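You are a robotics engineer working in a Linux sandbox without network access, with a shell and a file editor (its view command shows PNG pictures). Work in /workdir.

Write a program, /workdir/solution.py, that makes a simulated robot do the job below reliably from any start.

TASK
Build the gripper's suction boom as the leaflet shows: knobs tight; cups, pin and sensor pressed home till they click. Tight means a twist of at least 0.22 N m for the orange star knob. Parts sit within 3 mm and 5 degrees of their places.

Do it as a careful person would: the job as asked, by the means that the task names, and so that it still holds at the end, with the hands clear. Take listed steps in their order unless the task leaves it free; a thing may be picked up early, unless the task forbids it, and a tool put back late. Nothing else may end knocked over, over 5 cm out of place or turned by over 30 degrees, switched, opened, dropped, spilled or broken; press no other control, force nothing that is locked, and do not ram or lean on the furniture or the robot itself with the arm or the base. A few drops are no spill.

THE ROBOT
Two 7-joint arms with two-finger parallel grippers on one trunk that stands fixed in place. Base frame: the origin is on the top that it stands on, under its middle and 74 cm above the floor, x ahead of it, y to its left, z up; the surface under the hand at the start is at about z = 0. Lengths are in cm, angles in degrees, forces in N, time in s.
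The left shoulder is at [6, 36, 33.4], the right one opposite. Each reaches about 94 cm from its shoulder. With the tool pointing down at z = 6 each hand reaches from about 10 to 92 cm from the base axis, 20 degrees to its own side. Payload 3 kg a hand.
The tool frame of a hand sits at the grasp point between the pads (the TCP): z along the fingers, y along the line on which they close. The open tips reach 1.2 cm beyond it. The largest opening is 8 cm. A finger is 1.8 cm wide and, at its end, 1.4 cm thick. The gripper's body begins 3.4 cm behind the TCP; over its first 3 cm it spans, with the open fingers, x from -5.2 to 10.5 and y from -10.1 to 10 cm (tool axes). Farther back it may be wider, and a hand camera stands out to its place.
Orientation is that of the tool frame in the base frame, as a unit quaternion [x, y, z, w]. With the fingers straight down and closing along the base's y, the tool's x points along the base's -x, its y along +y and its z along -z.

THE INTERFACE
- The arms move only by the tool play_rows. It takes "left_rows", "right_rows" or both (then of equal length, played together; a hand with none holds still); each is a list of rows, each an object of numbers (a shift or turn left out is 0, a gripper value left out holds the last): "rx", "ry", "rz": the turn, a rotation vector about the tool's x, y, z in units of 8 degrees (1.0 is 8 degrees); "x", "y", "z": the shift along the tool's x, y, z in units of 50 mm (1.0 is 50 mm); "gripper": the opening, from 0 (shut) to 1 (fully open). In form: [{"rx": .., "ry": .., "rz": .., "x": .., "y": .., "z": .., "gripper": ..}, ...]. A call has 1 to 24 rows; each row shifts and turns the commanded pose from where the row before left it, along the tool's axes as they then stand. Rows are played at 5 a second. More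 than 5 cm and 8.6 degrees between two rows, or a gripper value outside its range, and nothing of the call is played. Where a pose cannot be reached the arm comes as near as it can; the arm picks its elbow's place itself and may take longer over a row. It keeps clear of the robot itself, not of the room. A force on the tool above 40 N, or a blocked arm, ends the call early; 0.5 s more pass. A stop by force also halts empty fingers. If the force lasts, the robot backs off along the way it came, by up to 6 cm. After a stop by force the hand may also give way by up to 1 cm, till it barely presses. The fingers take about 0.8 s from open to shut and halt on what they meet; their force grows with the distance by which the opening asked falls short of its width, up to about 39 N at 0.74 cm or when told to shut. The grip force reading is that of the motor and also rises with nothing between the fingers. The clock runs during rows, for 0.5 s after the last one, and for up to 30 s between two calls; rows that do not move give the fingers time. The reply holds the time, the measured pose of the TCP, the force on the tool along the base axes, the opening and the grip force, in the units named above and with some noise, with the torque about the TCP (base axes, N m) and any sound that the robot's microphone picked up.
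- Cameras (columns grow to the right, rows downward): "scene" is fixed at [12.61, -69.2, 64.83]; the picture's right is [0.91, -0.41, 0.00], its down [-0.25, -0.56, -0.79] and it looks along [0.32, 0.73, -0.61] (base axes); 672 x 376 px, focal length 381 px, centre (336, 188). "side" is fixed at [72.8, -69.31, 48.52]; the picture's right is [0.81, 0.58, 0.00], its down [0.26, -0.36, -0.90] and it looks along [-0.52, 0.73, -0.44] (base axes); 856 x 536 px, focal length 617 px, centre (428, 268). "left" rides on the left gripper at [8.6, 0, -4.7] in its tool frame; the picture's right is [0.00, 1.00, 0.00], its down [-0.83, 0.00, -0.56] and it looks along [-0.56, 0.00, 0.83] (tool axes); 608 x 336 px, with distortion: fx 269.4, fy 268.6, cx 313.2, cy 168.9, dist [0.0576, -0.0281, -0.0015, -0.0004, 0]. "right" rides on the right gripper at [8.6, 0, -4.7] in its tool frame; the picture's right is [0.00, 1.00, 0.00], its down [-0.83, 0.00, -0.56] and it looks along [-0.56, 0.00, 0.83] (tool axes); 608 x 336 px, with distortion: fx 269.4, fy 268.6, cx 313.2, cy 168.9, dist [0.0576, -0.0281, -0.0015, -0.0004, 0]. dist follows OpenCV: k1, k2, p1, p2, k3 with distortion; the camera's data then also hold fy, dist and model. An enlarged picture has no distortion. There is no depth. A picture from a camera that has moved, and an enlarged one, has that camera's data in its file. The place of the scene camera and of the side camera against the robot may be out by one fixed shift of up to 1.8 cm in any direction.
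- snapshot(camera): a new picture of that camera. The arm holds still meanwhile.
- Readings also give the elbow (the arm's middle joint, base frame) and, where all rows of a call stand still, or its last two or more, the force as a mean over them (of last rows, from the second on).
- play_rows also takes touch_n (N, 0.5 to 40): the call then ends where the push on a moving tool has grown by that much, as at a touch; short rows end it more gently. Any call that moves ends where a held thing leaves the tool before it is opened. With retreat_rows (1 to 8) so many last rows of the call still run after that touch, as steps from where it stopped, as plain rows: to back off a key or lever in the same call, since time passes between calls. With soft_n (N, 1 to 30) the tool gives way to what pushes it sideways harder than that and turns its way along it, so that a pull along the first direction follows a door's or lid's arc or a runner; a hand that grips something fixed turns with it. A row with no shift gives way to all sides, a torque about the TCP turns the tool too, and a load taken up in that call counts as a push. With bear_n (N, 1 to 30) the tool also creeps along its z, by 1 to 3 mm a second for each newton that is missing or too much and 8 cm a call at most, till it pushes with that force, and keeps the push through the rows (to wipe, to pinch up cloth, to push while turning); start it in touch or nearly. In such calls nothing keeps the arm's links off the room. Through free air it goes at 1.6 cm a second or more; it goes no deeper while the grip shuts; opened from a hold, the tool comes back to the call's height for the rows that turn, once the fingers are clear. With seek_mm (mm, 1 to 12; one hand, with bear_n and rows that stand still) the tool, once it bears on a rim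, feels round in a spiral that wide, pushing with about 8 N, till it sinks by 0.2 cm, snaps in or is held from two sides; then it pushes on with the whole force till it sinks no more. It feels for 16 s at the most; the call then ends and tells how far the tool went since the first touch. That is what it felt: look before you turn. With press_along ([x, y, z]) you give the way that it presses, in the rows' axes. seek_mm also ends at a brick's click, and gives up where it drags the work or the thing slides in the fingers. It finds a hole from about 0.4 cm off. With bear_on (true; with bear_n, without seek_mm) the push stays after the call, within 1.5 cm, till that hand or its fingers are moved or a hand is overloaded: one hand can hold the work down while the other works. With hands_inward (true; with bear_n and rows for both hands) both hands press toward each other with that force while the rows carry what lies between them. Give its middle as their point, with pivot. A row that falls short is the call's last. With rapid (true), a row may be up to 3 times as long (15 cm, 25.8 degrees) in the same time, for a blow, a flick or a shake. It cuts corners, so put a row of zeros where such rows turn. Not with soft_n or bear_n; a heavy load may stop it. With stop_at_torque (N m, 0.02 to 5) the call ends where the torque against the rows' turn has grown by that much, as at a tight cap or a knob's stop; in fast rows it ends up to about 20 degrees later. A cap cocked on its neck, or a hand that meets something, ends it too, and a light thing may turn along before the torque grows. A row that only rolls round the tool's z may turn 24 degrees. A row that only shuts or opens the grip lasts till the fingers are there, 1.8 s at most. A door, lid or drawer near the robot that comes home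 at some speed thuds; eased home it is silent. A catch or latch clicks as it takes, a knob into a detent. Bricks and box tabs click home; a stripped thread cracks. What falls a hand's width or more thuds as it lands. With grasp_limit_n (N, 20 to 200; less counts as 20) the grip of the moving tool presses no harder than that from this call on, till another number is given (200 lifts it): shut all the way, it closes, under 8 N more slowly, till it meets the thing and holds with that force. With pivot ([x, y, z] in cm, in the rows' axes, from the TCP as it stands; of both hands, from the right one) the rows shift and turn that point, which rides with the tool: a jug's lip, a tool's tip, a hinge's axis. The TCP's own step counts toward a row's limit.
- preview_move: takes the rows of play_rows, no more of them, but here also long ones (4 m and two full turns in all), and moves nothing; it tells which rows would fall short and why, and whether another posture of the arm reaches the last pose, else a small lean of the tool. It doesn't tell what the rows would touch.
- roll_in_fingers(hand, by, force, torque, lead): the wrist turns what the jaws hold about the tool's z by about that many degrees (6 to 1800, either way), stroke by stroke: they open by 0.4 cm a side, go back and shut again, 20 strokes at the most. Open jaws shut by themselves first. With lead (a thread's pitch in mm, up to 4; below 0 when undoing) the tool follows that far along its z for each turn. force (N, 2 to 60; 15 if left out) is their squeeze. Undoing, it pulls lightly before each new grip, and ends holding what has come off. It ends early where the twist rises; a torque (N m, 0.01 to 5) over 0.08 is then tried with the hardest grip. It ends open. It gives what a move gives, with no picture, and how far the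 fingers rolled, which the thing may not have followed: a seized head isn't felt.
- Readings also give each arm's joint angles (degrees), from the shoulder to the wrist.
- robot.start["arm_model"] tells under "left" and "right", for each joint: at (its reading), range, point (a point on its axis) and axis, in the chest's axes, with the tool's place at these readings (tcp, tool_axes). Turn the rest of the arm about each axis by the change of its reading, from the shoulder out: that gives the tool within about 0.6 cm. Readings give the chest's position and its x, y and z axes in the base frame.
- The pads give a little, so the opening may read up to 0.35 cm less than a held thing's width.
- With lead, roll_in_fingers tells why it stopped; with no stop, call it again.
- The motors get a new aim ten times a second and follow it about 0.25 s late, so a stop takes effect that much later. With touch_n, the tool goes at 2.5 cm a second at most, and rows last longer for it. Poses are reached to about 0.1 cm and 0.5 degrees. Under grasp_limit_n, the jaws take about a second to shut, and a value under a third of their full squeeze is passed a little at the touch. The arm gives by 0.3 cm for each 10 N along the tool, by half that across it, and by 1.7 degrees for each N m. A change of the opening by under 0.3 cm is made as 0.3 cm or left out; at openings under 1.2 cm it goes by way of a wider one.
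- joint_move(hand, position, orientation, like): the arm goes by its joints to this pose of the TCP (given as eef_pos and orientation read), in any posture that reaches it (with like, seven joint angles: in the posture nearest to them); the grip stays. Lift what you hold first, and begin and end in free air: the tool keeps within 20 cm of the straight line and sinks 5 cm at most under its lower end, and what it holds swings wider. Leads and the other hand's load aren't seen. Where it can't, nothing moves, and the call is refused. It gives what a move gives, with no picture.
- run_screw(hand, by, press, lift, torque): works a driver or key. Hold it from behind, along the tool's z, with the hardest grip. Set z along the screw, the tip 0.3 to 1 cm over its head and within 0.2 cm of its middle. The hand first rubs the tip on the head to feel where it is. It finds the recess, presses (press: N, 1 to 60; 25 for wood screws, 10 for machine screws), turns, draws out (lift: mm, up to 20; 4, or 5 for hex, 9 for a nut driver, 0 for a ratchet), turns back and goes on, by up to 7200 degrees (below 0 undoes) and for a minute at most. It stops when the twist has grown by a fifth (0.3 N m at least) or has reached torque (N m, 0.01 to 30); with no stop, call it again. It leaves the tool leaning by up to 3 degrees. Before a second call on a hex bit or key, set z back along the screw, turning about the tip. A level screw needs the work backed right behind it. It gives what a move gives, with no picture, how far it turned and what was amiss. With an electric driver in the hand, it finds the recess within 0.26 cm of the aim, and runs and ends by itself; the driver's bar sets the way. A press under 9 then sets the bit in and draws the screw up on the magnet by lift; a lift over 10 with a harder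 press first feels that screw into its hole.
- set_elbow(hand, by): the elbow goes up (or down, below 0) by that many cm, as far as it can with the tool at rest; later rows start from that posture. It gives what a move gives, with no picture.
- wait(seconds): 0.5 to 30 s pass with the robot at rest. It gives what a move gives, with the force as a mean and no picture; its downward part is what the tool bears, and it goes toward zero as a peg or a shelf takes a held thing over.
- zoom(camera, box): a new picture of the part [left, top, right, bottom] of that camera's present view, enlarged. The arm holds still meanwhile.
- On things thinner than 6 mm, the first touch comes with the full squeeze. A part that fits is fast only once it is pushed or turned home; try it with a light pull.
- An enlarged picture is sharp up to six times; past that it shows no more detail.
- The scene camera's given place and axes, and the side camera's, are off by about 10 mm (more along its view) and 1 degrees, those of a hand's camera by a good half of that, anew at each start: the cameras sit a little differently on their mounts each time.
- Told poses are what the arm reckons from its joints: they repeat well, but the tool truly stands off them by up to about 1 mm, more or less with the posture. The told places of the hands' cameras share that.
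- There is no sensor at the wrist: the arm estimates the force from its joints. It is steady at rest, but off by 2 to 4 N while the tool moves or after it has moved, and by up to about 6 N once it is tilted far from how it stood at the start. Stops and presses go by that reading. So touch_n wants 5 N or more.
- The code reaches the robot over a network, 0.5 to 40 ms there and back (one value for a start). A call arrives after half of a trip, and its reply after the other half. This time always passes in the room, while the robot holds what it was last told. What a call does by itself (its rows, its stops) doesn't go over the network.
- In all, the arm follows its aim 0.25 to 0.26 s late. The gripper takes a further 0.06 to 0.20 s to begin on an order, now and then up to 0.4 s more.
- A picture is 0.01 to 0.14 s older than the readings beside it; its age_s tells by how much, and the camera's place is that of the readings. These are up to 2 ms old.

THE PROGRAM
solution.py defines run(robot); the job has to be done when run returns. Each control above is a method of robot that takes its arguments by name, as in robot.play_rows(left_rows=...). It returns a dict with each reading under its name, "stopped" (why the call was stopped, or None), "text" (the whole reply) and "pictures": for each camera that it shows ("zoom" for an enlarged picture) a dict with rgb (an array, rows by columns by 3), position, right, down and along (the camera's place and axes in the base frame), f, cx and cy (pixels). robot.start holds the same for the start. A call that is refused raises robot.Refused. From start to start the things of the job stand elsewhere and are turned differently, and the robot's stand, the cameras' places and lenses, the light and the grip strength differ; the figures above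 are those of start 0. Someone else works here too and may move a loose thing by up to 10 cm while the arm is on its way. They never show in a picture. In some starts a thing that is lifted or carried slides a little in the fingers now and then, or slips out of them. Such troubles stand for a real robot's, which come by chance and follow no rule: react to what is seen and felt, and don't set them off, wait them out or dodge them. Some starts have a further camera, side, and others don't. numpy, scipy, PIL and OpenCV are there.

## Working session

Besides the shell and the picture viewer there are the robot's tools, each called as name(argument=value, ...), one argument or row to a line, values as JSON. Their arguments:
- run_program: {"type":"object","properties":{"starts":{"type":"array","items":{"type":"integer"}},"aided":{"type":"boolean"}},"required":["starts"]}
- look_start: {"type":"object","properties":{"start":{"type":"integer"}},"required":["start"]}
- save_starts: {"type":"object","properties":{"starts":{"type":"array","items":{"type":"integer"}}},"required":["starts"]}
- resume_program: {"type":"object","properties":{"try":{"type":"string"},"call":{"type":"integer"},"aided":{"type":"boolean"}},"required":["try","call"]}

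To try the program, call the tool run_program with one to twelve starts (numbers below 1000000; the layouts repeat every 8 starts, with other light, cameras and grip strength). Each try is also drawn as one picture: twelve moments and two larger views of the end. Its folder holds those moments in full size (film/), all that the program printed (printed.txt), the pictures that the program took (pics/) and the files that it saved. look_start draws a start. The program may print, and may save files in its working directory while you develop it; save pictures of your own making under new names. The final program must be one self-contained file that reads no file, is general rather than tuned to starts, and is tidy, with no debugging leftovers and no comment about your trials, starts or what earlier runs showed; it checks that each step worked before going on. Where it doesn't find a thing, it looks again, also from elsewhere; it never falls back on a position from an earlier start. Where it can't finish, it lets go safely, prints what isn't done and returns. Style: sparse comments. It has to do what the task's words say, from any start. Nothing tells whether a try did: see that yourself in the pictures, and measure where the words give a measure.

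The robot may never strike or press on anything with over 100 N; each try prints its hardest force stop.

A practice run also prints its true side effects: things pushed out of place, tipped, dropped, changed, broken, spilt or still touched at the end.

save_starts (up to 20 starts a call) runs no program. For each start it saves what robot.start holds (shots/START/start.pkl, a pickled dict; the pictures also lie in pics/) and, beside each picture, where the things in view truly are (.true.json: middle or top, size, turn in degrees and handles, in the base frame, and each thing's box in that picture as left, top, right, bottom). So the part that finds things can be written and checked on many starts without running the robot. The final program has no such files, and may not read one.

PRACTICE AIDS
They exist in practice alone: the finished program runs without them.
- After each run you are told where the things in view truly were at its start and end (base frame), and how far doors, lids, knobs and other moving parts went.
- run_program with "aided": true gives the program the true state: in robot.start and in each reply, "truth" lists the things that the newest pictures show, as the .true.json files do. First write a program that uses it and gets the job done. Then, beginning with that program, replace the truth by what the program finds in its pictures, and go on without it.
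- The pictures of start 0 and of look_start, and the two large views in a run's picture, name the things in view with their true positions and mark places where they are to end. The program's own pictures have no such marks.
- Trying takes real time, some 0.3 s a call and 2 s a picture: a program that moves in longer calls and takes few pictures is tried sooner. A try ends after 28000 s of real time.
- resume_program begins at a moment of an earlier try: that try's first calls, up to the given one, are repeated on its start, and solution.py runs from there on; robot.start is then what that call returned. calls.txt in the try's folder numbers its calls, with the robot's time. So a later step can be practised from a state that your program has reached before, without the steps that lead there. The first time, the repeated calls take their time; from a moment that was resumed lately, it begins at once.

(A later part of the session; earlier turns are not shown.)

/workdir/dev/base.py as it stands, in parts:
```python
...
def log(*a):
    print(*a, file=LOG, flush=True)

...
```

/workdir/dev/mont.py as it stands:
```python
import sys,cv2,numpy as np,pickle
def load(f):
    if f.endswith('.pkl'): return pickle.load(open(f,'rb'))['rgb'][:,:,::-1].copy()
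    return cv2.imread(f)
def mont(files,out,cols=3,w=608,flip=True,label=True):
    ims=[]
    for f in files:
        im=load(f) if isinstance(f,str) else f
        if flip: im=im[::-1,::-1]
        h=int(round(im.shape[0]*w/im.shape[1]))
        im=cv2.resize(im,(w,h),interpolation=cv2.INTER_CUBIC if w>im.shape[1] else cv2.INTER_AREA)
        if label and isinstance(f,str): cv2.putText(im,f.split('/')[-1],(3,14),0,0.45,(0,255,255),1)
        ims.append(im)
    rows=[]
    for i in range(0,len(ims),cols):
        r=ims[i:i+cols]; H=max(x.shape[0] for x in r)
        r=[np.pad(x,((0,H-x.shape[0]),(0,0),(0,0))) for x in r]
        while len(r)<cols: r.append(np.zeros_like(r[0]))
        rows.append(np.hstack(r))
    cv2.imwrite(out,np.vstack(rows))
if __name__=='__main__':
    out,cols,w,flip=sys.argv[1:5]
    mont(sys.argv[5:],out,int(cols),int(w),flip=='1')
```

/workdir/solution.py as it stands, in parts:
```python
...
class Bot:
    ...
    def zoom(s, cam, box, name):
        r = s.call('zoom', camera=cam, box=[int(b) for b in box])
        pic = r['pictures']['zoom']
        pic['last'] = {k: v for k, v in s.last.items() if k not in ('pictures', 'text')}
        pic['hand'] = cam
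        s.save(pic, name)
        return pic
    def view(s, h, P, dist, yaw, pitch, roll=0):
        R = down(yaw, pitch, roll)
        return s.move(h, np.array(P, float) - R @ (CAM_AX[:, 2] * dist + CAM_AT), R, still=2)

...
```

View /workdir/tmp/a.png

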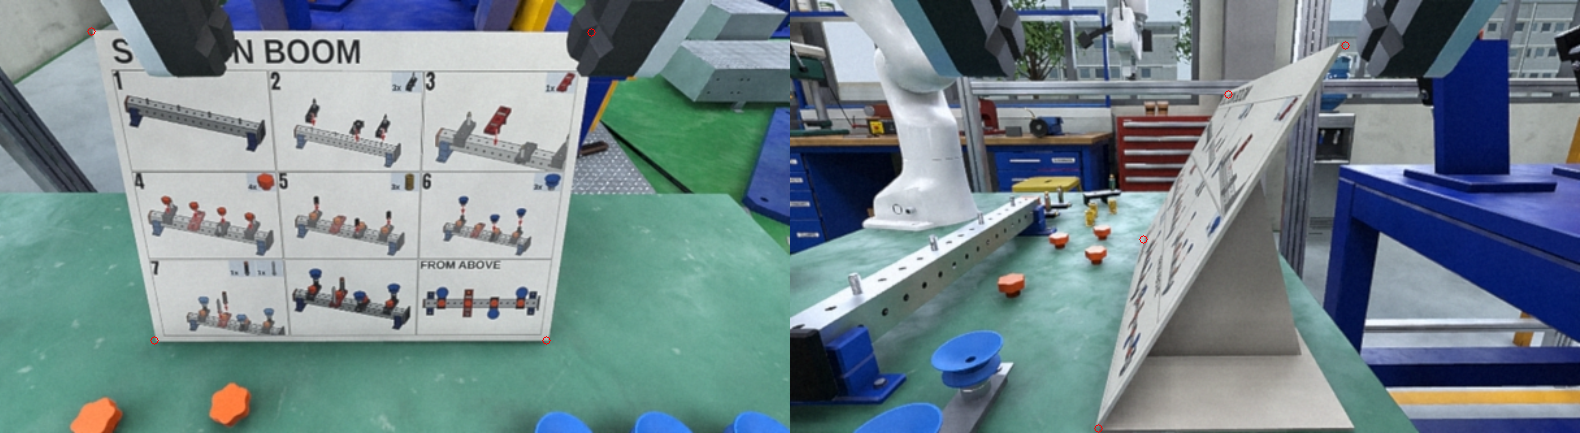

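```bash
cd /workdir; cat > dev/p1_geom.py <<'E'
"""Builds the suction boom: arms and block on the studs, then knobs, springs, cups, sensor and pin.

Lengths are in cm and angles in degrees. Poses are 4 x 4 matrices in the base frame.
"""
import math
from collections import namedtuple
from functools import lru_cache

import cv2
import numpy as np
from scipy.optimize import least_squares
from scipy.spatial.transform import Rotation


class Trouble(Exception):
    """A step did not work out."""


# ---------------------------------------------------------------- poses

def frame(x=0.0, y=0.0, z=0.0, yaw=0.0, pitch=0.0):
    a, b = math.radians(yaw), math.radians(pitch)
    ca, sa, cb, sb = math.cos(a), math.sin(a), math.cos(b), math.sin(b)
    return np.array([[ca * cb, -sa, ca * sb, x], [sa * cb, ca, sa * sb, y], [-sb, 0, cb, z], [0, 0, 0, 1.0]])


def pose_of(position, axes):
    pose = np.eye(4)
    pose[:3, :3], pose[:3, 3] = axes, position
    return pose


def twist(delta):
    """The pose of a shift and a rotation vector."""
    return pose_of(delta[:3], Rotation.from_rotvec(delta[3:], degrees=True).as_matrix())


def inverse(pose):
    return pose_of(-pose[:3, :3].T @ pose[:3, 3], pose[:3, :3].T)


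def carried(pose, points):
    return np.asarray(points, float) @ pose[:3, :3].T + pose[:3, 3]


def shifted(pose, x=0.0, y=0.0, z=0.0):
    return frame(x, y, z) @ pose


def turn_between(a, b):
    return Rotation.from_matrix(a[:3, :3].T @ b[:3, :3]).as_rotvec(degrees=True)


def gap(a, b):
    return float(np.linalg.norm(a[:3, 3] - b[:3, 3]))


def lean(pose):
    """Angle between the pose's z axis and the vertical line."""
    return math.degrees(math.acos(min(1.0, abs(pose[2, 2]))))


def wrap(angle):
    return (angle + 180) % 360 - 180


DOWN = frame(pitch=180)


# ---------------------------------------------------------------- shapes

# An upright prism with half sides hu and hv, grown by a radius that runs from r0 to r1.
Piece = namedtuple('Piece', 'u v z0 z1 hu hv r0 r1 lobes colour')


def box(u0, u1, v0, v1, z0, z1, colour=None):
    return Piece((u0 + u1) / 2, (v0 + v1) / 2, z0, z1, (u1 - u0) / 2, (v1 - v0) / 2, 0, 0, 0, colour)


def rod(r0, r1, z0, z1, colour=None, u=0, v=0, lobes=0):
    return Piece(u, v, z0, z1, 0, 0, r0, r1, lobes, colour)


def hole(radius, z, u=0, v=0):
    return rod(radius, radius, z, z, None, u, v)


def saddle(u0, u1, colour):
    return (box(u0, u1, -1.8, 1.8, 1.8, 3.0, colour), box(-2.8, -2.1, -1.8, 1.8, 0, 1.8, colour),
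            box(2.1, 2.8, -1.8, 1.8, 0, 1.8, colour), hole(0.5, 3.0))


PITCH = 2.75
HOLES = [k * PITCH for k in range(-8, 9) if k % 4 != 2]
STUDS = [6 * PITCH, 2 * PITCH, -2 * PITCH, -6 * PITCH]
SHAPES = {
    'boom': (box(-2, 2, -23.5, 23.5, 3, 7, 'grey'), box(-2, 2, 23.5, 24.3, 3, 7, 'orange'),
             box(-3.4, 3.4, -24.5, -23.5, 1.6, 8.4, 'black'),
             *(box(-3, 3, v - 1.6, v + 1.6, 0, 5.3, 'blue') for v in (-21, 21)),
             *(box(-5, 5, v - 1.3, v + 1.3, 0, 0.8, 'blue') for v in (-21, 21)),
             *(rod(0.4, 0.4, 7, 9, v=v) for v in STUDS), *(hole(0.35, 7, v=v) for v in HOLES)),
    'leaflet': (box(0, 0.4, -21, 21, 0, 30, 'grey'),),
    'rack': (box(-5, 5, -1.6, 1.6, 0, 1.6, 'grey'), box(-1.1, 1.1, -3.8, 3.8, 0, 0.4, 'grey')),
    'strip': (box(-1.5, 1.5, -13, 13, 0, 0.8),),
    'arm': (*saddle(-2.8, 6.5, 'black'), rod(0.6, 0.6, 3, 6.3, u=5), rod(0.38, 0.36, 6.3, 7.3, 'yellow', u=5),
            box(6.5, 7.4, -0.4, 0.4, 2.0, 2.8)),
    'block': (*saddle(-6.4, 6.4, 'red'), hole(0.6, 3.0, u=-5), hole(0.75, 3.0, u=5),
              box(-3.45, -2.35, -1.15, 1.15, 3.0, 3.0, 'grey'), box(2.35, 3.45, -1.4, 1.4, 3.0, 3.0, 'grey')),
    'knob': (rod(0.9, 0.9, 0, 1.2, 'orange'), rod(1.56, 1.56, 1.2, 2.4, 'orange', lobes=0.14)),
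    'spring': (rod(1.0, 1.0, 0, 3.3, 'yellow'), hole(0.65, 3.3)),
    'cup': (rod(1.1, 1.1, 0, 1.5), rod(1.1, 2.1, 1.5, 2.25, 'blue'), rod(2.1, 1.4, 2.25, 2.9, 'blue'),
            rod(1.4, 2.5, 2.9, 4.1, 'blue')),
    'pin': (rod(0.5, 0.5, 0, 1.1), rod(1.0, 1.0, 1.1, 1.7), rod(0.7, 0.7, 1.7, 8.9), rod(0.7, 0.3, 8.9, 10.1)),
    'sensor': (rod(0.65, 0.65, 0, 1.1), rod(1.08, 1.08, 1.1, 1.7), rod(0.9, 0.9, 1.7, 7.0, 'grey'),
               rod(0.85, 0.85, 7.0, 8.1, 'orange')),
    'base': (rod(10, 9, 0, 6), rod(8, 7, 6, 40)),
    'pole': (rod(6, 6, 0, 70),),
}


@lru_cache(None)
def fingers(opening):
    h = opening / 2
    half = (box(-0.9, 0.9, h, h + 1.4, -1.0, 1.2), box(-1.0, 1.0, h + 0.8, h + 2.1, -1.9, -1.0),
            box(-1.05, 1.05, h + 1.0, h + 2.6, -3.4, -1.9))
    return half + tuple(piece._replace(v=-piece.v) for piece in half)


BODY = (box(-1.6, 1.6, -10.2, 10.2, -5, -3.4), box(-2.1, 2.1, -10.4, 10.4, -7.5, -5),
        box(-3.2, 3.2, -10.4, 10.4, -10.5, -7.5), box(-5.9, -3.6, -1.6, 1.6, -9, -4.5),
        box(7.3, 11.2, -2.2, 2.2, -8.6, -4.3), box(2, 7.3, -1, 1, -10, -6.5), rod(5.5, 5.5, -26, -10.5))


def radius_at(piece, z, u, v):
    share = np.clip((z - piece.z0) / max(piece.z1 - piece.z0, 1e-6), 0, 1)
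    radius = piece.r0 + (piece.r1 - piece.r0) * share
    return radius + piece.lobes * np.cos(6 * np.arctan2(v, u)) if piece.lobes else radius


def outside(a, b):
    return np.hypot(np.maximum(a, 0), np.maximum(b, 0)) + np.minimum(np.maximum(a, b), 0)


def piece_distance(piece, points):
    u, v, z = points[..., 0] - piece.u, points[..., 1] - piece.v, points[..., 2]
    flat = outside(np.abs(u) - piece.hu, np.abs(v) - piece.hv) - radius_at(piece, z, u, v)
    return outside(flat, np.maximum(piece.z0 - z, z - piece.z1))


def rim(piece, z, spacing):
    """Points round the piece at height z, and the outline's direction at each."""
    if piece.hu:
        corners = np.array([[1, 1], [-1, 1], [-1, -1], [1, -1], [1, 1]]) * (piece.hu, piece.hv)
        flat, along = [], []
        for a, b in zip(corners, corners[1:]):
            count = math.ceil(np.linalg.norm(b - a) / spacing)
            flat.append(a + np.outer(np.arange(count) + 0.5, b - a) / count)
            along.append(np.tile(b - a, (count, 1)))
        flat, along = np.vstack(flat), np.vstack(along)
    else:
        angles = np.linspace(0, 2 * np.pi, max(8, math.ceil(7 * max(piece.r0, piece.r1) / spacing)), endpoint=False)
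        flat = np.c_[np.cos(angles), np.sin(angles)]
        flat = flat * np.reshape(radius_at(piece, z, *flat.T), (-1, 1))
        along = np.roll(flat, -1, 0) - np.roll(flat, 1, 0)
    level = np.zeros(len(flat))
    return np.c_[flat + (piece.u, piece.v), level + z], np.c_[along, level]


@lru_cache(None)
def skin(piece, spacing):
    """Points all over the piece's surface."""
    reach = max(piece.r0, piece.r1)
    us, vs, zs = (np.linspace(-half, half, math.ceil(2 * half / spacing) + 1)
                  for half in (piece.hu + reach, piece.hv + reach, (piece.z1 - piece.z0) / 2))
    face = np.stack(np.meshgrid(us + piece.u, vs + piece.v, (piece.z0, piece.z1)), -1).reshape(-1, 3)
    walls = [rim(piece, z + (piece.z0 + piece.z1) / 2, spacing)[0] for z in zs]
    return np.vstack([face[piece_distance(piece, face) < 1e-6], *walls])


class Thing:
    def __init__(self, kind, pose, pieces=None):
        self.kind, self.pose = kind, pose
        self.pieces = pieces or SHAPES[kind]

    def at(self, pose):
        return Thing(self.kind, pose, self.pieces)

    def points(self, spacing=0.6):
        return carried(self.pose, np.vstack([skin(piece, spacing) for piece in self.pieces]))

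    def middle(self):
        return self.points().mean(0)


def distance(things, points, cap=3.0):
    """Signed distance from each point to the nearest of the things, up to cap."""
    flat = points.reshape(-1, 3)
    result = np.full(len(flat), cap)
    for thing in things:
        solid = [piece for piece in thing.pieces if piece.z1 > piece.z0]
        low, high = bounds(thing.pieces)
        local = carried(inverse(thing.pose), flat)
        near = np.flatnonzero(((local > low - cap) & (local < high + cap)).all(1))
        if len(near):
            local = local[near]
            result[near] = np.min([result[near]] + [piece_distance(piece, local) for piece in solid], 0)
    return result.reshape(points.shape[:-1])


@lru_cache(None)
def bounds(pieces):
    points = np.vstack([skin(piece, 1.0) for piece in pieces])
    return points.min(0) - 0.1, points.max(0) + 0.1

E
cat > dev/p2_vision.py <<'E'

# ---------------------------------------------------------------- pictures

HUES = {'red': (-3, 11), 'orange': (22, 12), 'yellow': (50, 17), 'blue': (222, 26)}
RAY_STEPS = np.r_[np.geomspace(0.006, 0.3, 28), np.linspace(0.32, 0.9, 30)]


def ramp(value, low, high):
    return np.clip((value - low) / (high - low), 0, 1)


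class Picture:
    """An undistorted picture of a hand camera with its colour and edge maps."""

    def __init__(self, data, hand, tool, opening):
        self.rgb, self.f = data['rgb'], data['f']
        self.centre = np.array([data['cx'], data['cy']], float)
        self.size = np.array(self.rgb.shape[1::-1])
        self.hand, self.tool = hand, tool
        self.fingers = Thing('hand', tool, fingers(round(opening, 1)))
        self.maps = {}

    @property
    def camera(self):
        return self.tool @ self.hand.mount

    def project(self, points, camera=None):
        local = carried(inverse(self.camera if camera is None else camera), points)
        return local[..., :2] / np.maximum(local[..., 2:], 0.1) * self.f + self.centre

    def on_level(self, pixels, z):
        eye = self.camera
        rays = np.c_[(np.atleast_2d(pixels) - self.centre) / self.f, np.ones(len(np.atleast_2d(pixels)))] @ eye[:3, :3].T
        return eye[:3, 3] + rays * (z - eye[2, 3]) / np.minimum(rays[:, 2:], -0.05)

    def shows(self, points, things):
        """Which of the points lie in the picture with none of the things in front."""
        pixels = self.project(points)
        seen = ((pixels > 3) & (pixels < self.size - 4)).all(1)
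        rays = points[seen, None] + (self.camera[:3, 3] - points[seen, None]) * RAY_STEPS[:, None]
        seen[seen] = distance([self.fingers, *things], rays, 0.0).min(1, initial=0) > -0.02
        return seen

    def colour(self, name, blur=0):
        """How surely each pixel has that colour, from 0 to 1."""
        if (name, blur) in self.maps:
            return self.maps[name, blur]
        if blur:
            value = cv2.GaussianBlur(self.colour(name), (0, 0), blur)
        else:
            rgb = cv2.GaussianBlur(self.rgb.astype(np.float32), (0, 0), 0.9)
            hue, saturation, bright = cv2.split(cv2.cvtColor(rgb, cv2.COLOR_RGB2HSV))
            red, green, blue = cv2.split(np.log(rgb + 12))
            greenness = green - (red + blue) / 2
            if name in HUES:
                middle, half = HUES[name]
                value = ramp(np.abs(wrap(hue - middle)), half + 4, half - 4) * ramp(bright, 20, 40)
                value *= ramp(saturation, 0.5, 0.62) if name == 'blue' else ramp(saturation, 0.28, 0.45)
            else:
                value = ramp(greenness, 0.17, 0.09) * ramp(saturation * bright, 85, 55) * ramp(red - blue, 0.6, 0.4)
                value *= ramp(bright, 150, 100) if name == 'black' else ramp(bright, 35, 70)
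        self.maps[name, blur] = value
        return value

    def slopes(self, blur):
        if ('slopes', blur) not in self.maps:
            smooth = cv2.GaussianBlur(np.sqrt(self.rgb.astype(np.float32) + 4), (0, 0), blur)
            self.maps['slopes', blur] = [cv2.Sobel(smooth, -1, k, 1 - k, scale=(blur + 0.6) / 8) for k in (1, 0)]
        return self.maps['slopes', blur]

    def silhouette(self, things, grow):
        mask = np.zeros(self.rgb.shape[:2], np.uint8)
        for thing in things:
            for piece in thing.pieces:
                points = carried(thing.pose, skin(piece, 1.0))
                points = points[carried(inverse(self.camera), points)[:, 2] > 1]
                if len(points):
                    cv2.fillConvexPoly(mask, cv2.convexHull(self.project(points).round().astype(np.int32)), 1)
        return cv2.dilate(mask, np.ones((2 * grow + 1, 2 * grow + 1), np.uint8)) > 0


def sample(image, pixels):
    return cv2.remap(image, pixels.astype(np.float32), None, cv2.INTER_LINEAR, borderMode=cv2.BORDER_REPLICATE)


def edges_of(thing, eye, spacing):
    """Points and directions of the thing's edges and of its outline as seen from eye."""
    eye = carried(inverse(thing.pose), eye)
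    points, directions = [], []
    for piece in thing.pieces:
        for z in {piece.z0, piece.z1}:
            ring, along = rim(piece, z, spacing)
            points.append(ring)
            directions.append(along)
        height = piece.z1 - piece.z0
        if height and not piece.lobes:
            if piece.hu:
                feet = tops = [(a * piece.hu, b * piece.hv) for a in (-1, 1) for b in (-1, 1)]
            else:
                u, v = eye[0] - piece.u, eye[1] - piece.v
                cosine = (piece.r0 + (piece.r1 - piece.r0) * (eye[2] - piece.z0) / height) / (math.hypot(u, v) + 1e-6)
                angles = [math.atan2(v, u) + s * math.acos(cosine) for s in (-1, 1)] if abs(cosine) < 1 else []
                feet, tops = ([(r * math.cos(a), r * math.sin(a)) for a in angles] for r in (piece.r0, piece.r1))
            count = math.ceil(height / spacing)
            for foot, top in zip(feet, tops):
                foot, top = np.r_[foot, piece.z0], np.r_[top, piece.z1]
                points.append(foot + (piece.u, piece.v, 0) + np.outer(np.arange(count) + 0.5, top - foot) / count)
                directions.append(np.tile(top - foot, (count, 1)))
    directions = np.vstack(directions) @ thing.pose[:3, :3].T
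    return carried(thing.pose, np.vstack(points)), directions / np.linalg.norm(directions, axis=1, keepdims=True)


@lru_cache(None)
def paint(pieces, spacing):
    """Surface points of each colour, without those at joints, holes and labels."""
    result = {}
    for piece in pieces:
        if piece.colour:
            points = skin(piece, spacing)
            for other in pieces:
                if other is not piece and piece.z1 > piece.z0:
                    points = points[piece_distance(other, points) > 0.05]
            result.setdefault(piece.colour, []).append(points)
    return {colour: np.vstack(points) for colour, points in result.items()}


class Template:
    """The edges and colours that a picture should show of some things."""

    def __init__(self, picture, things, others):
        self.picture = picture
        everything = [*things, *others]
        size = max(np.ptp(bounds(thing.pieces), axis=0).max() for thing in things)
        spacing = round(0.08 * math.sqrt(size), 2)
        points, directions = map(np.vstack, zip(*(edges_of(t, picture.camera[:3, 3], spacing) for t in things)))
        seen = picture.shows(points, everything)
        self.edges, self.directions = points[seen], directions[seen]
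        self.colours, self.count = [], 0
        for thing in things:
            for colour, points in paint(thing.pieces, 1.6 * spacing).items():
                points = carried(thing.pose, points)
                points = points[picture.shows(points, everything)]
                if len(points):
                    self.colours.append((colour, points))
                    self.count += len(points)
        self.length = len(self.edges) * spacing
        self.scale = picture.f / np.linalg.norm(things[0].middle() - picture.camera[:3, 3])

    def match(self, motions, blur):
        """For each motion of the things, the shares of edge and of colour that the picture bears out."""
        picture = self.picture
        poses = (inverse(picture.camera) @ motions).astype(np.float32)

        def pixels(points):
            local = points.astype(np.float32) @ poses[:, :3, :3].transpose(0, 2, 1) + poses[:, None, :3, 3]
            return local[..., :2] / np.maximum(local[..., 2:], 0.1) * np.float32(picture.f) + np.float32(picture.centre)

        at = pixels(self.edges)
        along = pixels(self.edges + 0.1 * self.directions) - at
        along /= np.linalg.norm(along, axis=2, keepdims=True) + 1e-6
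        gx, gy = (sample(slope, at) for slope in picture.slopes(blur))
        across = np.linalg.norm(gx * along[..., 1:] - gy * along[..., :1], axis=2)
        strength = np.maximum(across - np.linalg.norm(gx * along[..., :1] + gy * along[..., 1:], axis=2), 0)
        edge = (strength / (strength + 0.6)).mean(1)
        if not self.count:
            return edge, edge * 0 + 1
        return edge, sum(sample(picture.colour(c, blur), pixels(p)).sum(1) for c, p in self.colours) / self.count


Fit = namedtuple('Fit', 'motion edge colour length')


def fit(things, pictures, others, spread, pivot=None, rounds=10, tries=250):
    """Finds the rigid motion of the things, within spread about the pivot, that matches the pictures best."""
    pivot = frame(*things[0].middle()) if pivot is None else pivot
    spread = np.array(spread, float)
    free = np.flatnonzero(spread)
    size = max(np.ptp(bounds(thing.pieces), axis=0).max() for thing in things)
    lever = spread * np.repeat([1, math.radians(size / 3)], 3)
    rng = np.random.default_rng(0)

    def motions(draws):
        deltas = np.zeros((len(draws), 6))
        deltas[:, free] = draws * spread[free]
        result = np.tile(np.eye(4), (len(draws), 1, 1))
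        result[:, :3, :3] = Rotation.from_rotvec(deltas[:, 3:], degrees=True).as_matrix()
        result[:, :3, 3] = deltas[:, :3]
        return pivot @ result @ inverse(pivot)

    mean, cover = np.zeros(len(free)), np.eye(len(free))
    for step in range(rounds):
        if step in (0, rounds // 2):
            start = motions(mean[None])[0]
            moved = [thing.at(start @ thing.pose) for thing in things]
            templates = [Template(picture, moved, others) for picture in pictures]
            templates = [t for t in templates if len(t.edges) > 8]
            if not templates:
                return Fit(start, 0.0, 0.0, 0.0)
            weights = np.array([t.length for t in templates]) / sum(t.length for t in templates)
        draws = rng.multivariate_normal(mean, cover, tries * (2 if step == 0 else 1))
        draws[0] = mean
        trial = motions(draws) @ inverse(start)
        wander = (np.sqrt(np.diag(cover)) * lever[free]).max() * min(1.0, 2.5 - 2.5 * (step + 1) / rounds)
        score = -0.004 * (draws ** 2).sum(1)
        for template, weight in zip(templates, weights):
            blur = min((1, 2, 4, 8), key=lambda b: abs(b - 0.35 * wander * template.scale))
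            edge, colour = template.match(trial, blur)
            score += weight * (edge + (0.6 if step < rounds // 2 else 0.2) * colour)
        best = draws[np.argsort(-score)[:tries // 10]]
        cover = 0.25 * cover + 0.9 * np.cov(best.T).reshape(cover.shape) + 0.3 * np.outer(*[best.mean(0) - mean] * 2)
        mean = best.mean(0)
    motion = motions(mean[None])
    edge, colour = weights @ np.array([t.match(motion @ inverse(start), 1) for t in templates])[..., 0]
    return Fit(motion[0], float(edge), float(colour), sum(t.length for t in templates))

E
cat > dev/t_common.py <<'E'
import sys,pickle,glob,json,time
exec(open('dev/p1_geom.py').read()); exec(open('dev/p2_vision.py').read())
sys.path.insert(0,'dev')
from mont import mont
np.set_printoptions(precision=3,suppress=True,linewidth=170)
CAM_AX = np.array([[0, 1., 0], [-0.8266, 0, -0.5627], [-0.5627, 0, 0.8266]]).T
U,_,V=np.linalg.svd(CAM_AX); MOUNT=pose_of([8.58,0,-4.72],U@V)
class H:
    def __init__(s,m): s.mount=m
X=np.load('tmp/D0.npy'); H0={'left':H(MOUNT@twist(X[:6])),'right':H(MOUNT@twist(X[6:12]))}
def old(f,hand=None):
    p=pickle.load(open(f,'rb')); h=p['hand']
    C=np.c_[p['right'],p['down'],p['along']]; U,_,V=np.linalg.svd(C); C=U@V
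    return Picture(p,hand or H0[h],pose_of(p['last'][h+'_eef_pos'],C@MOUNT[:3,:3].T),p['last'][h+'_opening'])
def draw(pic,things,others=(),z=2,col=(255,0,255),im=None):
    if im is None: im=cv2.resize((255*(pic.rgb[:,:,::-1]/255.)**.75).astype(np.uint8),None,fx=z,fy=z,interpolation=cv2.INTER_CUBIC)
    for th in things:
        t=Template(pic,[th],[o for o in [*things,*others] if o is not th])
        for u in pic.project(t.edges): cv2.circle(im,tuple(int(x) for x in ((u+.5)*z-.5)*16),20,col,-1,cv2.LINE_AA,4)
    return im
def xyy(T): return np.r_[T[:3,3],np.degrees(np.arctan2(T[1,0],T[0,0]))]
E
cat > dev/t1.py <<'E'
exec(open('dev/t_common.py').read())
boom=Thing('boom',frame(30,3))
cases=[('arm_top','arm',(40.3-2.3*.866,50.4-1.15,0,30)),('arm_side','arm',(40.3-2.3*.866,50.4-1.15,0,30)),('blk_top','block',(26,-28.3,0,-1)),('knob_top','knob',None),('knob_side','knob',None),('spr_top','spring',None),('spr_side','spring',None),('cup_side','cup',(43,-35,.8,0)),('cup_top','cup',(43,-27,.8,0)),('rack_top','sensor',(32,-37,.5,0)),('rack_side','pin',(26,-37,.5,0)),('endL_side','boom',(30,3,0,0))]
K={'knob':[(45.7,20.9,0,22),(38.1,-1.1,0,20),(38.9,16.4,0,0),(47,9.4,0,-22)],'spring':[(41.3,29.7,0,0),(40.6,36.25,0,0),(44.6,39.7,0,0)]}
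ims=[]
for f,k,p in cases:
    pic=old(f'runs/006_start0/{f}.pkl')
    if p is None: p=min(K[k],key=lambda q:np.linalg.norm(pic.project(np.array(q[:3],float))-pic.size/2))
    th=Thing(k,frame(*p)); ini=th.at(frame(p[0]+.4,p[1]-.3,p[2],p[3]+(5 if k in('arm','block','knob') else 0)))
    t=time.time(); r=fit([ini],[pic],[boom] if k!='boom' else [],(.6,.6,0,0,0,{'arm':8,'block':8,'knob':20,'boom':1}.get(k,0)))
    new=th.at(r.motion@ini.pose)
    print(f,xyy(new.pose)-p,np.round(r[1:],2),round(time.time()-t,2))
    ims.append(draw(pic,[new],z=1))
mont(ims,'tmp/a.png',3,560,False)
E
python dev/t1.py
```

```text
arm_top [0.117 0.077 0.    0.562] [ 0.6   0.61 47.06] 0.22
arm_side [0.001 0.066 0.    1.271] [ 0.55  0.2  83.46] 0.21
blk_top [0.011 0.02  0.    0.393] [ 0.62  0.55 91.06] 0.24
knob_top [ 0.016 -0.021  0.    30.406] [ 0.79  0.86 10.95] 0.11
knob_side [ 0.01  -0.046  0.    30.296] [ 0.59  0.81 21.6 ] 0.14
spr_top [0.047 0.046 0.    0.   ] [ 0.84  0.63 11.7 ] 0.09
spr_side [0.009 0.038 0.    0.   ] [ 0.58  0.47 22.2 ] 0.14
cup_side [-0.014  0.043  0.     0.   ] [ 0.48  0.78 71.46] 0.28
cup_top [-0.003  0.018  0.     0.   ] [ 0.76  0.89 17.64] 0.11
rack_top [0.012 0.097 0.    0.   ] [ 0.55  0.84 40.94] 0.12
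rack_side [ 0.015 -0.011  0.     0.   ] [ 0.44  1.   45.24] 0.1
endL_side [0.086 0.008 0.    0.23 ] [  0.56   0.68 124.32] 0.21
```

View /workdir/tmp/a.png

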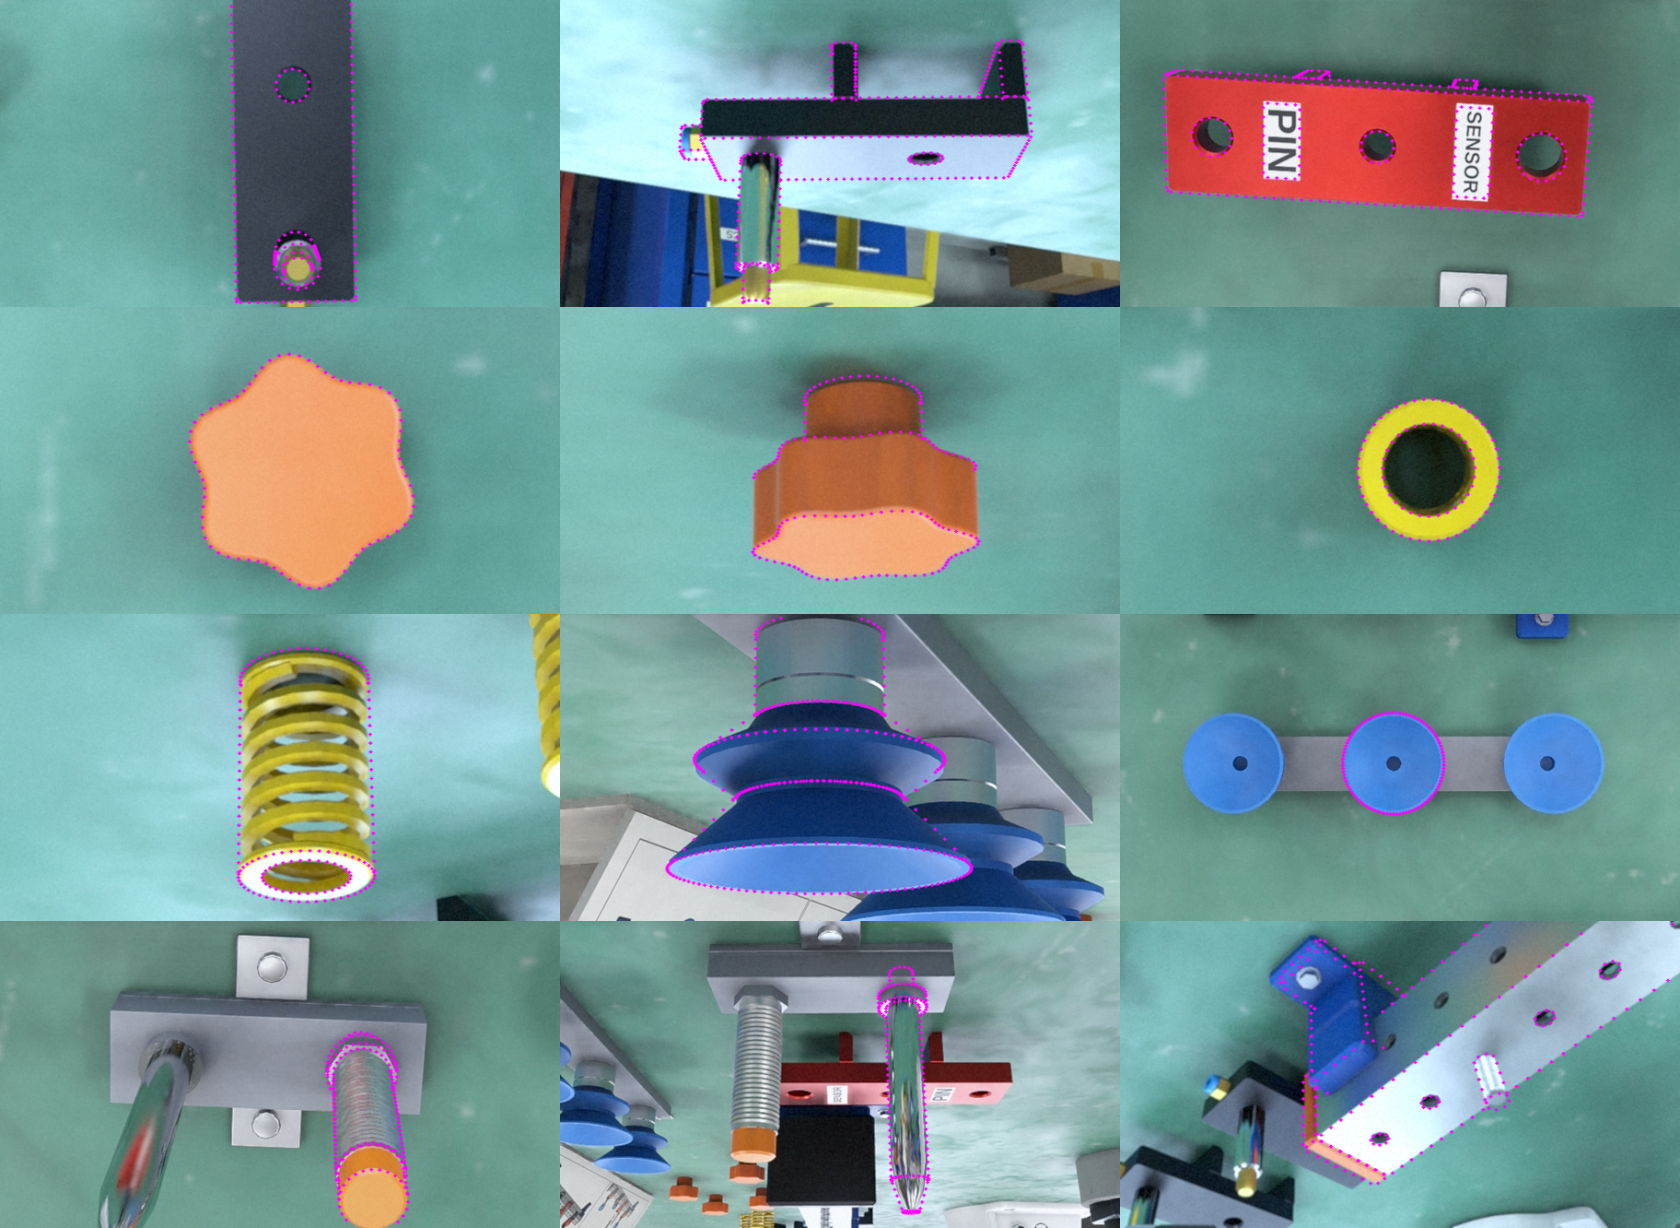

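```bash
cd /workdir; python - <<'E'
import re
s=open('dev/p2_vision.py').read()
a=s.index("@lru_cache(None)\ndef paint"); b=s.index("class Template")
s=s[:a]+'''@lru_cache(None)
def paint(pieces, spacing):
    """For each colour, points just under the surface of the pieces that have it."""
    result = {}
    for piece in pieces:
        if piece.colour and piece.z1 > piece.z0:
            inset = min(0.15, (piece.z1 - piece.z0) / 3)
            core = piece._replace(z0=piece.z0 + inset, z1=piece.z1 - inset, **{
                name: getattr(piece, name) - inset for name in ('hu', 'hv', 'r0', 'r1') if getattr(piece, name)})
            points = skin(core, spacing)
            for mark in pieces:
                if mark.z1 == mark.z0:
                    points = points[piece_distance(mark._replace(z0=-9, z1=99), points) > 0.05]
            result.setdefault(piece.colour, []).append(points)
    return {colour: np.vstack(points) for colour, points in result.items()}


'''+s[b:]
s=s.replace('''            for colour, points in paint(thing.pieces, 1.6 * spacing).items():
                points = carried(thing.pose, points)
                points = points[picture.shows(points, everything)]
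''','''            for colour, points in paint(thing.pieces, 2.5 * spacing).items():
                points = carried(thing.pose, points)
                rest = tuple(piece for piece in thing.pieces if piece.colour != colour)
                cover = [t for t in everything if t is not thing] + [Thing('', thing.pose, rest)] * bool(rest)
                points = points[picture.shows(points, cover)]
''')
s=s.replace('''        everything = [*things, *others]
        size = max(np.ptp(bounds(thing.pieces), axis=0).max() for thing in things)
        spacing = round(0.08 * math.sqrt(size), 2)''','''        everything = [*things, *others]
        spacing = round(0.08 * math.sqrt(extent(things)), 2)''')
s=s.replace('''    size = max(np.ptp(bounds(thing.pieces), axis=0).max() for thing in things)
    lever = spread * np.repeat([1, math.radians(size / 3)], 3)''','''    lever = spread * np.repeat([1, math.radians(extent(things) / 3)], 3)''')
s+='''
GRID = 0.4
AREA = (4, 70, -66, 74)


def sightings(thing, colour, pictures, known, yaws, least):
    """Poses on the table where the pictures, less the known things, have a patch of the thing's colour and form."""
    points = carried(thing.pose, paint(thing.pieces, GRID / 2)[colour])
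    xs, ys = np.arange(*AREA[:2], GRID), np.arange(*AREA[2:], GRID)
    cells = np.stack(np.meshgrid(xs, ys, np.percentile(points[:, 2], 75), indexing='ij'), -1)[:, :, 0]
    total, count = np.zeros((2, len(xs), len(ys)), np.float32)
    for picture in pictures:
        pixels = picture.project(cells)
        valid = sample(1 - picture.silhouette([picture.fingers, *known], 1).astype(np.float32), pixels)
        valid *= ((pixels > 0) & (pixels < picture.size - 1)).all(2)
        total += valid * sample(picture.colour(colour), pixels)
        count += valid
    share = total / np.maximum(count, 0.5)
    half = math.ceil(np.abs(points[:, :2]).max() * 1.2 / GRID) + 5
    scores = []
    for yaw in yaws:
        body = np.zeros((2 * half + 1, 2 * half + 1), np.float32)
        body[tuple(np.round(carried(frame(yaw=yaw), points)[:, :2] / GRID).astype(int).T + half)] = 1
        halo = cv2.dilate(body, np.ones((7, 7))) - cv2.dilate(body, np.ones((3, 3)))
        scores.append(cv2.filter2D(share, -1, body / body.sum() - 0.8 * halo / halo.sum(), borderType=cv2.BORDER_CONSTANT))
    best = np.max(scores, 0)
    peaks = np.argwhere((best >= cv2.dilate(best, np.ones((7, 7)))) & (best > least))
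    peaks = sorted(peaks, key=lambda peak: -best[tuple(peak)])
    turn = np.argmax(scores, 0)
    return [(float(best[i, j]), frame(xs[i], ys[j], 0, yaws[turn[i, j]]) @ thing.pose) for i, j in peaks]


def dark_spots(picture, width):
    """Middles of the dark round spots that are about width pixels wide."""
    grey = cv2.GaussianBlur(picture.rgb.astype(np.float32).mean(2), (0, 0), 0.7)
    size = int(1.2 * width) * 2 + 1
    ground = cv2.morphologyEx(grey, cv2.MORPH_CLOSE, cv2.getStructuringElement(cv2.MORPH_ELLIPSE, (size, size)))
    _, _, stats, middles = cv2.connectedComponentsWithStats((grey < 0.55 * ground).astype(np.uint8))
    left, top, wide, high, area = stats.T
    good = (area > 0.3 * width ** 2) & (area < 1.6 * width ** 2) & (area > 0.66 * wide * high)
    good &= (left > 1) & (top > 1) & (left + wide < picture.size[0] - 1) & (top + high < picture.size[1] - 1)
    return middles[good]

'''
open('dev/p2_vision.py','w').write(s)
s=open('dev/p1_geom.py').read()
s+='''
def extent(things):
    return max(np.ptp(bounds(thing.pieces), axis=0).max() for thing in things)

'''
open('dev/p1_geom.py','w').write(s)
E
cat > dev/p3_motion.py <<'E'

# ---------------------------------------------------------------- one arm

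FULL_OPENING = 8.0
CAMERA_TILT = 34.0


def axes_of(data):
    u, _, v = np.linalg.svd(np.c_[data['right'], data['down'], data['along']])
    return u @ v


@lru_cache(None)
def hand_points(opening):
    """Points on the hand and the margin that each is to keep from things."""
    tips = np.vstack([skin(piece, 0.5) for piece in fingers(opening)])
    body = np.vstack([skin(piece, 0.75 if piece.z1 > -7 else 2.0) for piece in BODY])
    return np.vstack([tips, body]), np.r_[np.full(len(tips), 0.15), np.full(len(body), 0.45)]


def room(poses, opening, things, cap=1.5):
    """The least spare distance between the hand at these poses and the things or the table."""
    points, margins = hand_points(round(opening, 1))
    points = np.array([carried(pose, points) for pose in poses])
    return float((np.minimum(distance(things, points, cap + 0.45), points[..., 2]) - margins).min())


def between(a, b, step, swing=8.0):
    """Poses on the straight way from a to b, without a."""
    turn = turn_between(a, b)
    count = max(1, math.ceil(gap(a, b) / step - 1e-6), math.ceil(np.linalg.norm(turn) / swing - 1e-6))
    return [pose_of(a[:3, 3] + share * (b[:3, 3] - a[:3, 3]), (a @ twist(np.r_[0, 0, 0, share * turn]))[:3, :3])
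            for share in np.arange(1, count + 1) / count]


def through(poses, step):
    return [pose for a, b in zip(poses, poses[1:]) for pose in between(a, b, step)]


class Hand:
    def __init__(self, robot, side):
        self.robot, self.side = robot, side
        self.outward = 1 if side == 'left' else -1
        self.reply = robot.start
        self.shoulder = np.add(robot.start['chest position'], robot.start['arm_model'][side]['point'][0])
        self.lens = robot.start['pictures'][side]
        self.told_mount = inverse(self.pose) @ pose_of(self.lens['position'], axes_of(self.lens))
        self.mount = self.told_mount
        self.aim = self.pose
        self.load = None

    def reading(self, name):
        return self.reply[f'{self.side}_{name}']

    @property
    def pose(self):
        return pose_of(self.reading('eef_pos'), Rotation.from_quat(self.reading('orientation')).as_matrix())

    @property
    def opening(self):
        return self.reading('opening')

    def rows(self, poses):
        rows = []
        for a, b in zip([self.aim, *poses], poses):
            values = np.r_[carried(inverse(a), b[:3, 3]) / 5, turn_between(a, b) / 8]
            rows.append(dict(zip(('x', 'y', 'z', 'rx', 'ry', 'rz'), values.tolist())))
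        return rows

    def play(self, poses, opening=None, rest=1, **options):
        """Plays the poses as rows and tells whether they ran to their end."""
        poses = [*poses, *[poses[-1]] * rest]
        for first in range(0, len(poses), 24):
            part = poses[first:first + 24]
            rows = self.rows(part)
            if opening is not None and first == 0:
                rows[0]['gripper'] = min(1.0, opening / FULL_OPENING)
            self.reply = self.robot.play_rows(**{self.side + '_rows': rows}, **options)
            pose = self.pose
            if self.reply['stopped'] or 'out of reach' in self.reply['text']:
                self.aim = pose
                return False
            self.aim = part[-1]
        return True

    def go(self, poses, step=3.0, **options):
        """Moves through free air, and corrects the reckoning of the commanded pose by the measured one."""
        if not self.play(through([self.aim, *poses], step), **options):
            raise Trouble(f"the {self.side} hand was stopped: {self.reply['stopped'] or 'out of reach'}")
        error = np.r_[carried(inverse(self.aim), self.pose[:3, 3]), turn_between(self.aim, self.pose)]
        self.aim = self.aim @ twist(0.3 * error)

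    def feel(self, pose, step, force=6.0):
        """Moves toward the pose and tells whether the hand met something."""
        return not self.play(between(self.aim, pose, step), rest=0, touch_n=force)

    def grip(self, opening, **options):
        self.play([self.aim], opening, rest=2, **options)

    def reaches(self, poses):
        picks = np.unique(np.linspace(0, len(poses) - 1, 24).round().astype(int))
        try:
            reply = self.robot.preview_move(**{self.side + '_rows': self.rows([poses[k] for k in picks])})
        except self.robot.Refused:
            return False
        return 'fall short' not in reply['text']

    def polar(self, pose):
        """Radius, heading and height about the shoulder, and the tool's roll and lean against that heading."""
        x, y = pose[:2, 3] - self.shoulder[:2]
        heading = math.degrees(math.atan2(y, x))
        axes = (frame(yaw=-heading) @ pose @ DOWN)[:3, :3]
        swing = np.cross([0, 0, 1], axes[:, 2])
        swing *= math.degrees(math.acos(np.clip(axes[2, 2], -1, 1))) / (np.linalg.norm(swing) + 1e-12)
        level = Rotation.from_rotvec(-swing, degrees=True).as_matrix() @ axes
        middle = -45 * self.outward
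        roll = middle + wrap(math.degrees(math.atan2(level[1, 0], level[0, 0])) - middle)
        return np.array([math.hypot(x, y), heading, pose[2, 3], roll, *swing[:2]])

    def from_polar(self, radius, heading, z, roll=0.0, swing_x=0.0, swing_y=0.0):
        return frame(*self.shoulder[:2], z, heading) @ twist([radius, 0, 0, swing_x, swing_y, 0]) @ frame(yaw=roll) @ DOWN

    def arc(self, a, b):
        """Poses from a to b that keep off the shoulder and inside the range of the last joint."""
        start, end = self.polar(a), self.polar(b)
        change = np.abs(end - start)
        count = math.ceil(max(gap(a, b) / 5, (change[1] + change[3] + change[4:].sum()) / 15, 1))
        return [self.from_polar(*(start + (end - start) * k / count)) for k in range(1, count)] + [b]

    def strain(self, pose):
        """How awkward the pose is for the arm; infinite where it is out of the question."""
        _, heading, _, roll, *_ = self.polar(pose)
        out = frame(yaw=heading)[:3, 0]
        ahead = np.cross(np.cross([0, 0, 1], out), -pose[:3, 2])
        wrist = pose[:3, 3] - 20.7 * pose[:3, 2] - 8.8 * ahead / (np.linalg.norm(ahead) + 1e-9)
        span = np.linalg.norm(wrist - self.shoulder)
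        roll = abs(roll + 45 * self.outward)
        if not 16 < span < 71 or roll > 160 or abs(heading) > 110:
            return math.inf
        return (max(0, 25 - span) * 0.6 + max(0, span - 58) * 0.15 + max(0, roll - 115) * 0.06 + roll * 0.002
                + max(0, -heading * self.outward - 70) * 0.1)

    def picture(self, things=None, border=1.0):
        """A picture of the things, enlarged, or of the whole view."""
        size = np.array(self.lens['rgb'].shape[1::-1], float)
        middle, half = size / 2, size / 2
        if things:
            local = carried(inverse(self.pose @ self.mount), np.vstack([thing.points(1.0) for thing in things]))
            depth = np.maximum(local[:, 2:], 3.0)
            pixels = local[:, :2] / depth * self.lens['f'] + (self.lens['cx'], self.lens['cy'])
            pad = border * self.lens['f'] / np.median(depth)
            low, high = np.clip([pixels.min(0) - pad, pixels.max(0) + pad], 0, size)
            half = size / 2 * np.clip(((high - low) / size).max(), 0.2, 1)
            middle = np.clip((low + high) / 2, half, size - half)
        reply = self.robot.zoom(camera=self.side, box=np.r_[middle - half, middle + half].round().astype(int).tolist())
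        data = reply['pictures']['zoom']
        tool = pose_of(self.reading('eef_pos'), axes_of(data) @ self.told_mount[:3, :3].T)
        return Picture(data, self, tool, self.opening)

    def viewing(self, point, span, yaw, tilt=-CAMERA_TILT):
        """The tool pose from which the camera looks at the point."""
        pose = frame(yaw=yaw, pitch=-tilt) @ DOWN
        return shifted(pose, *(np.asarray(point) - carried(pose @ self.mount, (0, 0, span))))

E
cat > dev/dbg.py <<'E'

# ---- dev only
import pickle, time, traceback
np.set_printoptions(precision=2, suppress=True, linewidth=200)
LOG = open('log.txt', 'w')
class Spy:
    def __init__(s, robot):
        s.r = robot; s.start = robot.start; s.Refused = robot.Refused; s.n = 0; s.clock = 0; s.truth = None
    def __getattr__(s, name):
        def f(**k):
            try:
                r = getattr(s.r, name)(**k)
            except s.r.Refused as e:
                s.n += 1
                log('REFUSED', name, e); raise
            s.n += 1
            s.clock = r.get('clock', s.clock)
            if 'truth' in r and name in ('zoom', 'snapshot'):
                T = r['truth']; s.truth = T['things'] if isinstance(T, dict) else T
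            if name == 'preview_move':
                if 'fall short' in r['text']: log('  preview', ' '.join(r['text'].split())[:170])
            elif 'left_eef_pos' in r:
                h = 'left' if 'left_rows' in k or k.get('hand') == 'left' else 'right'
                extra = {a: v for a, v in r.items() if not a.startswith(('left_', 'right_', 'chest', 'left joints', 'right joints', 'stopped', 'stops so')) and a not in ('text', 'truth', 'pictures', 'clock')}
                R = Rotation.from_quat(r[h + '_orientation']).as_matrix()
                log('  ', h[0], len(k.get(h + '_rows', [])), {a: v for a, v in k.items() if 'rows' not in a} or '', r[h + '_eef_pos'], 'yaw %.0f lean %.0f' % (np.degrees(np.arctan2(-R[0, 1], R[1, 1])), np.degrees(np.arccos(min(1, -R[2, 2])))), 'F', r[h + '_wrist_force'], 'Tz', r[h + '_torque'][2], 'op', r[h + '_opening'], r[h + '_grip_force'],
                    (r['stopped'] or '').replace('the force on the tool changed by as much as was asked', 'TOUCH').split('; the comm')[0][:200], extra or '')
            return r
        return f
SPY = []
def log(*a):
    print('%d %.0f' % (SPY[0].n, SPY[0].clock) if SPY else '', *a, file=LOG, flush=True)
def xyy(T):
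    return np.r_[T[:3, 3], np.degrees(np.arctan2(T[1, 0], T[0, 0])), np.degrees(np.arccos(np.clip(T[2, 2], -1, 1)))]
_picture = Hand.picture
def picture(self, *a, **k):
    p = _picture(self, *a, **k)
    ok, png = cv2.imencode('.png', p.rgb[:, :, ::-1])
    p.name = 'p%04d' % SPY[0].n
    p.truth = SPY[0].truth
    pickle.dump(dict(png=png, f=p.f, cx=p.centre[0], cy=p.centre[1], side=self.side, tool=p.tool, opening=self.opening, mount=self.mount, told=self.told_mount, truth=SPY[0].truth, load=None if self.load is None else (self.load.kind, self.load.pose)), open(p.name + '.pkl', 'wb'))
    log('PIC', p.name, self.side, 'f %.0f' % p.f)
    return p
Hand.picture = picture
E
cat > dev/x1.py <<'E'
def run(robot):
    robot = Spy(robot); SPY.append(robot)
    L, R = Hand(robot, 'left'), Hand(robot, 'right')
    def to(h, T): h.go(h.arc(h.aim, T), step=4, rest=2)
    to(R, R.from_polar(40, -15, 36))
    for h in (L, R):
        s = h.outward
        for x, y, yaw, tilt in ((28, 42, 0, -34), (42, 42, 0, -25), (44, 8, 0, -20), (28, 8, 0, -34)):
            T = h.viewing((x, y * s, 0), 44, yaw, tilt)
            log(xyy(T), h.strain(T), h.reaches(h.arc(h.aim, T)))
            to(h, T); h.picture()
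        to(h, h.from_polar(40, 15 * s, 36))
E
cat dev/p1_geom.py dev/p2_vision.py dev/p3_motion.py dev/dbg.py dev/x1.py > solution.py; python dev/t1.py | cut -c1-90
```

```text
arm_top [0.118 0.081 0.    0.534] [ 0.6  1.  46.8] 0.23
arm_side [0.001 0.065 0.    1.244] [ 0.55  0.44 83.46] 0.24
blk_top [0.008 0.018 0.    0.382] [ 0.62  0.87 91.06] 0.21
Traceback (most recent call last):
  File "/workdir/dev/t1.py", line 10, in <module>
    t=time.time(); r=fit([ini],[pic],[boom] if k!='boom' else [],(.6,.6,0,0,0,{'arm':8,'block':8,'knob':20,'boom':1}.get(k,0)))
                     ~~~^^^^^^^^^^^^^^^^^^^^^^^^^^^^^^^^^^^^^^^^^^^^^^^^^^^^^^^^^^^^^^^^^^^^^^^^^^^^^^^^^^^^^^^^^^^^^^^^^^^^^^^
  File "<string>", line 198, in fit
  File "<string>", line 145, in __init__
  File "<string>", line 183, in __init__
KeyError: ''
```

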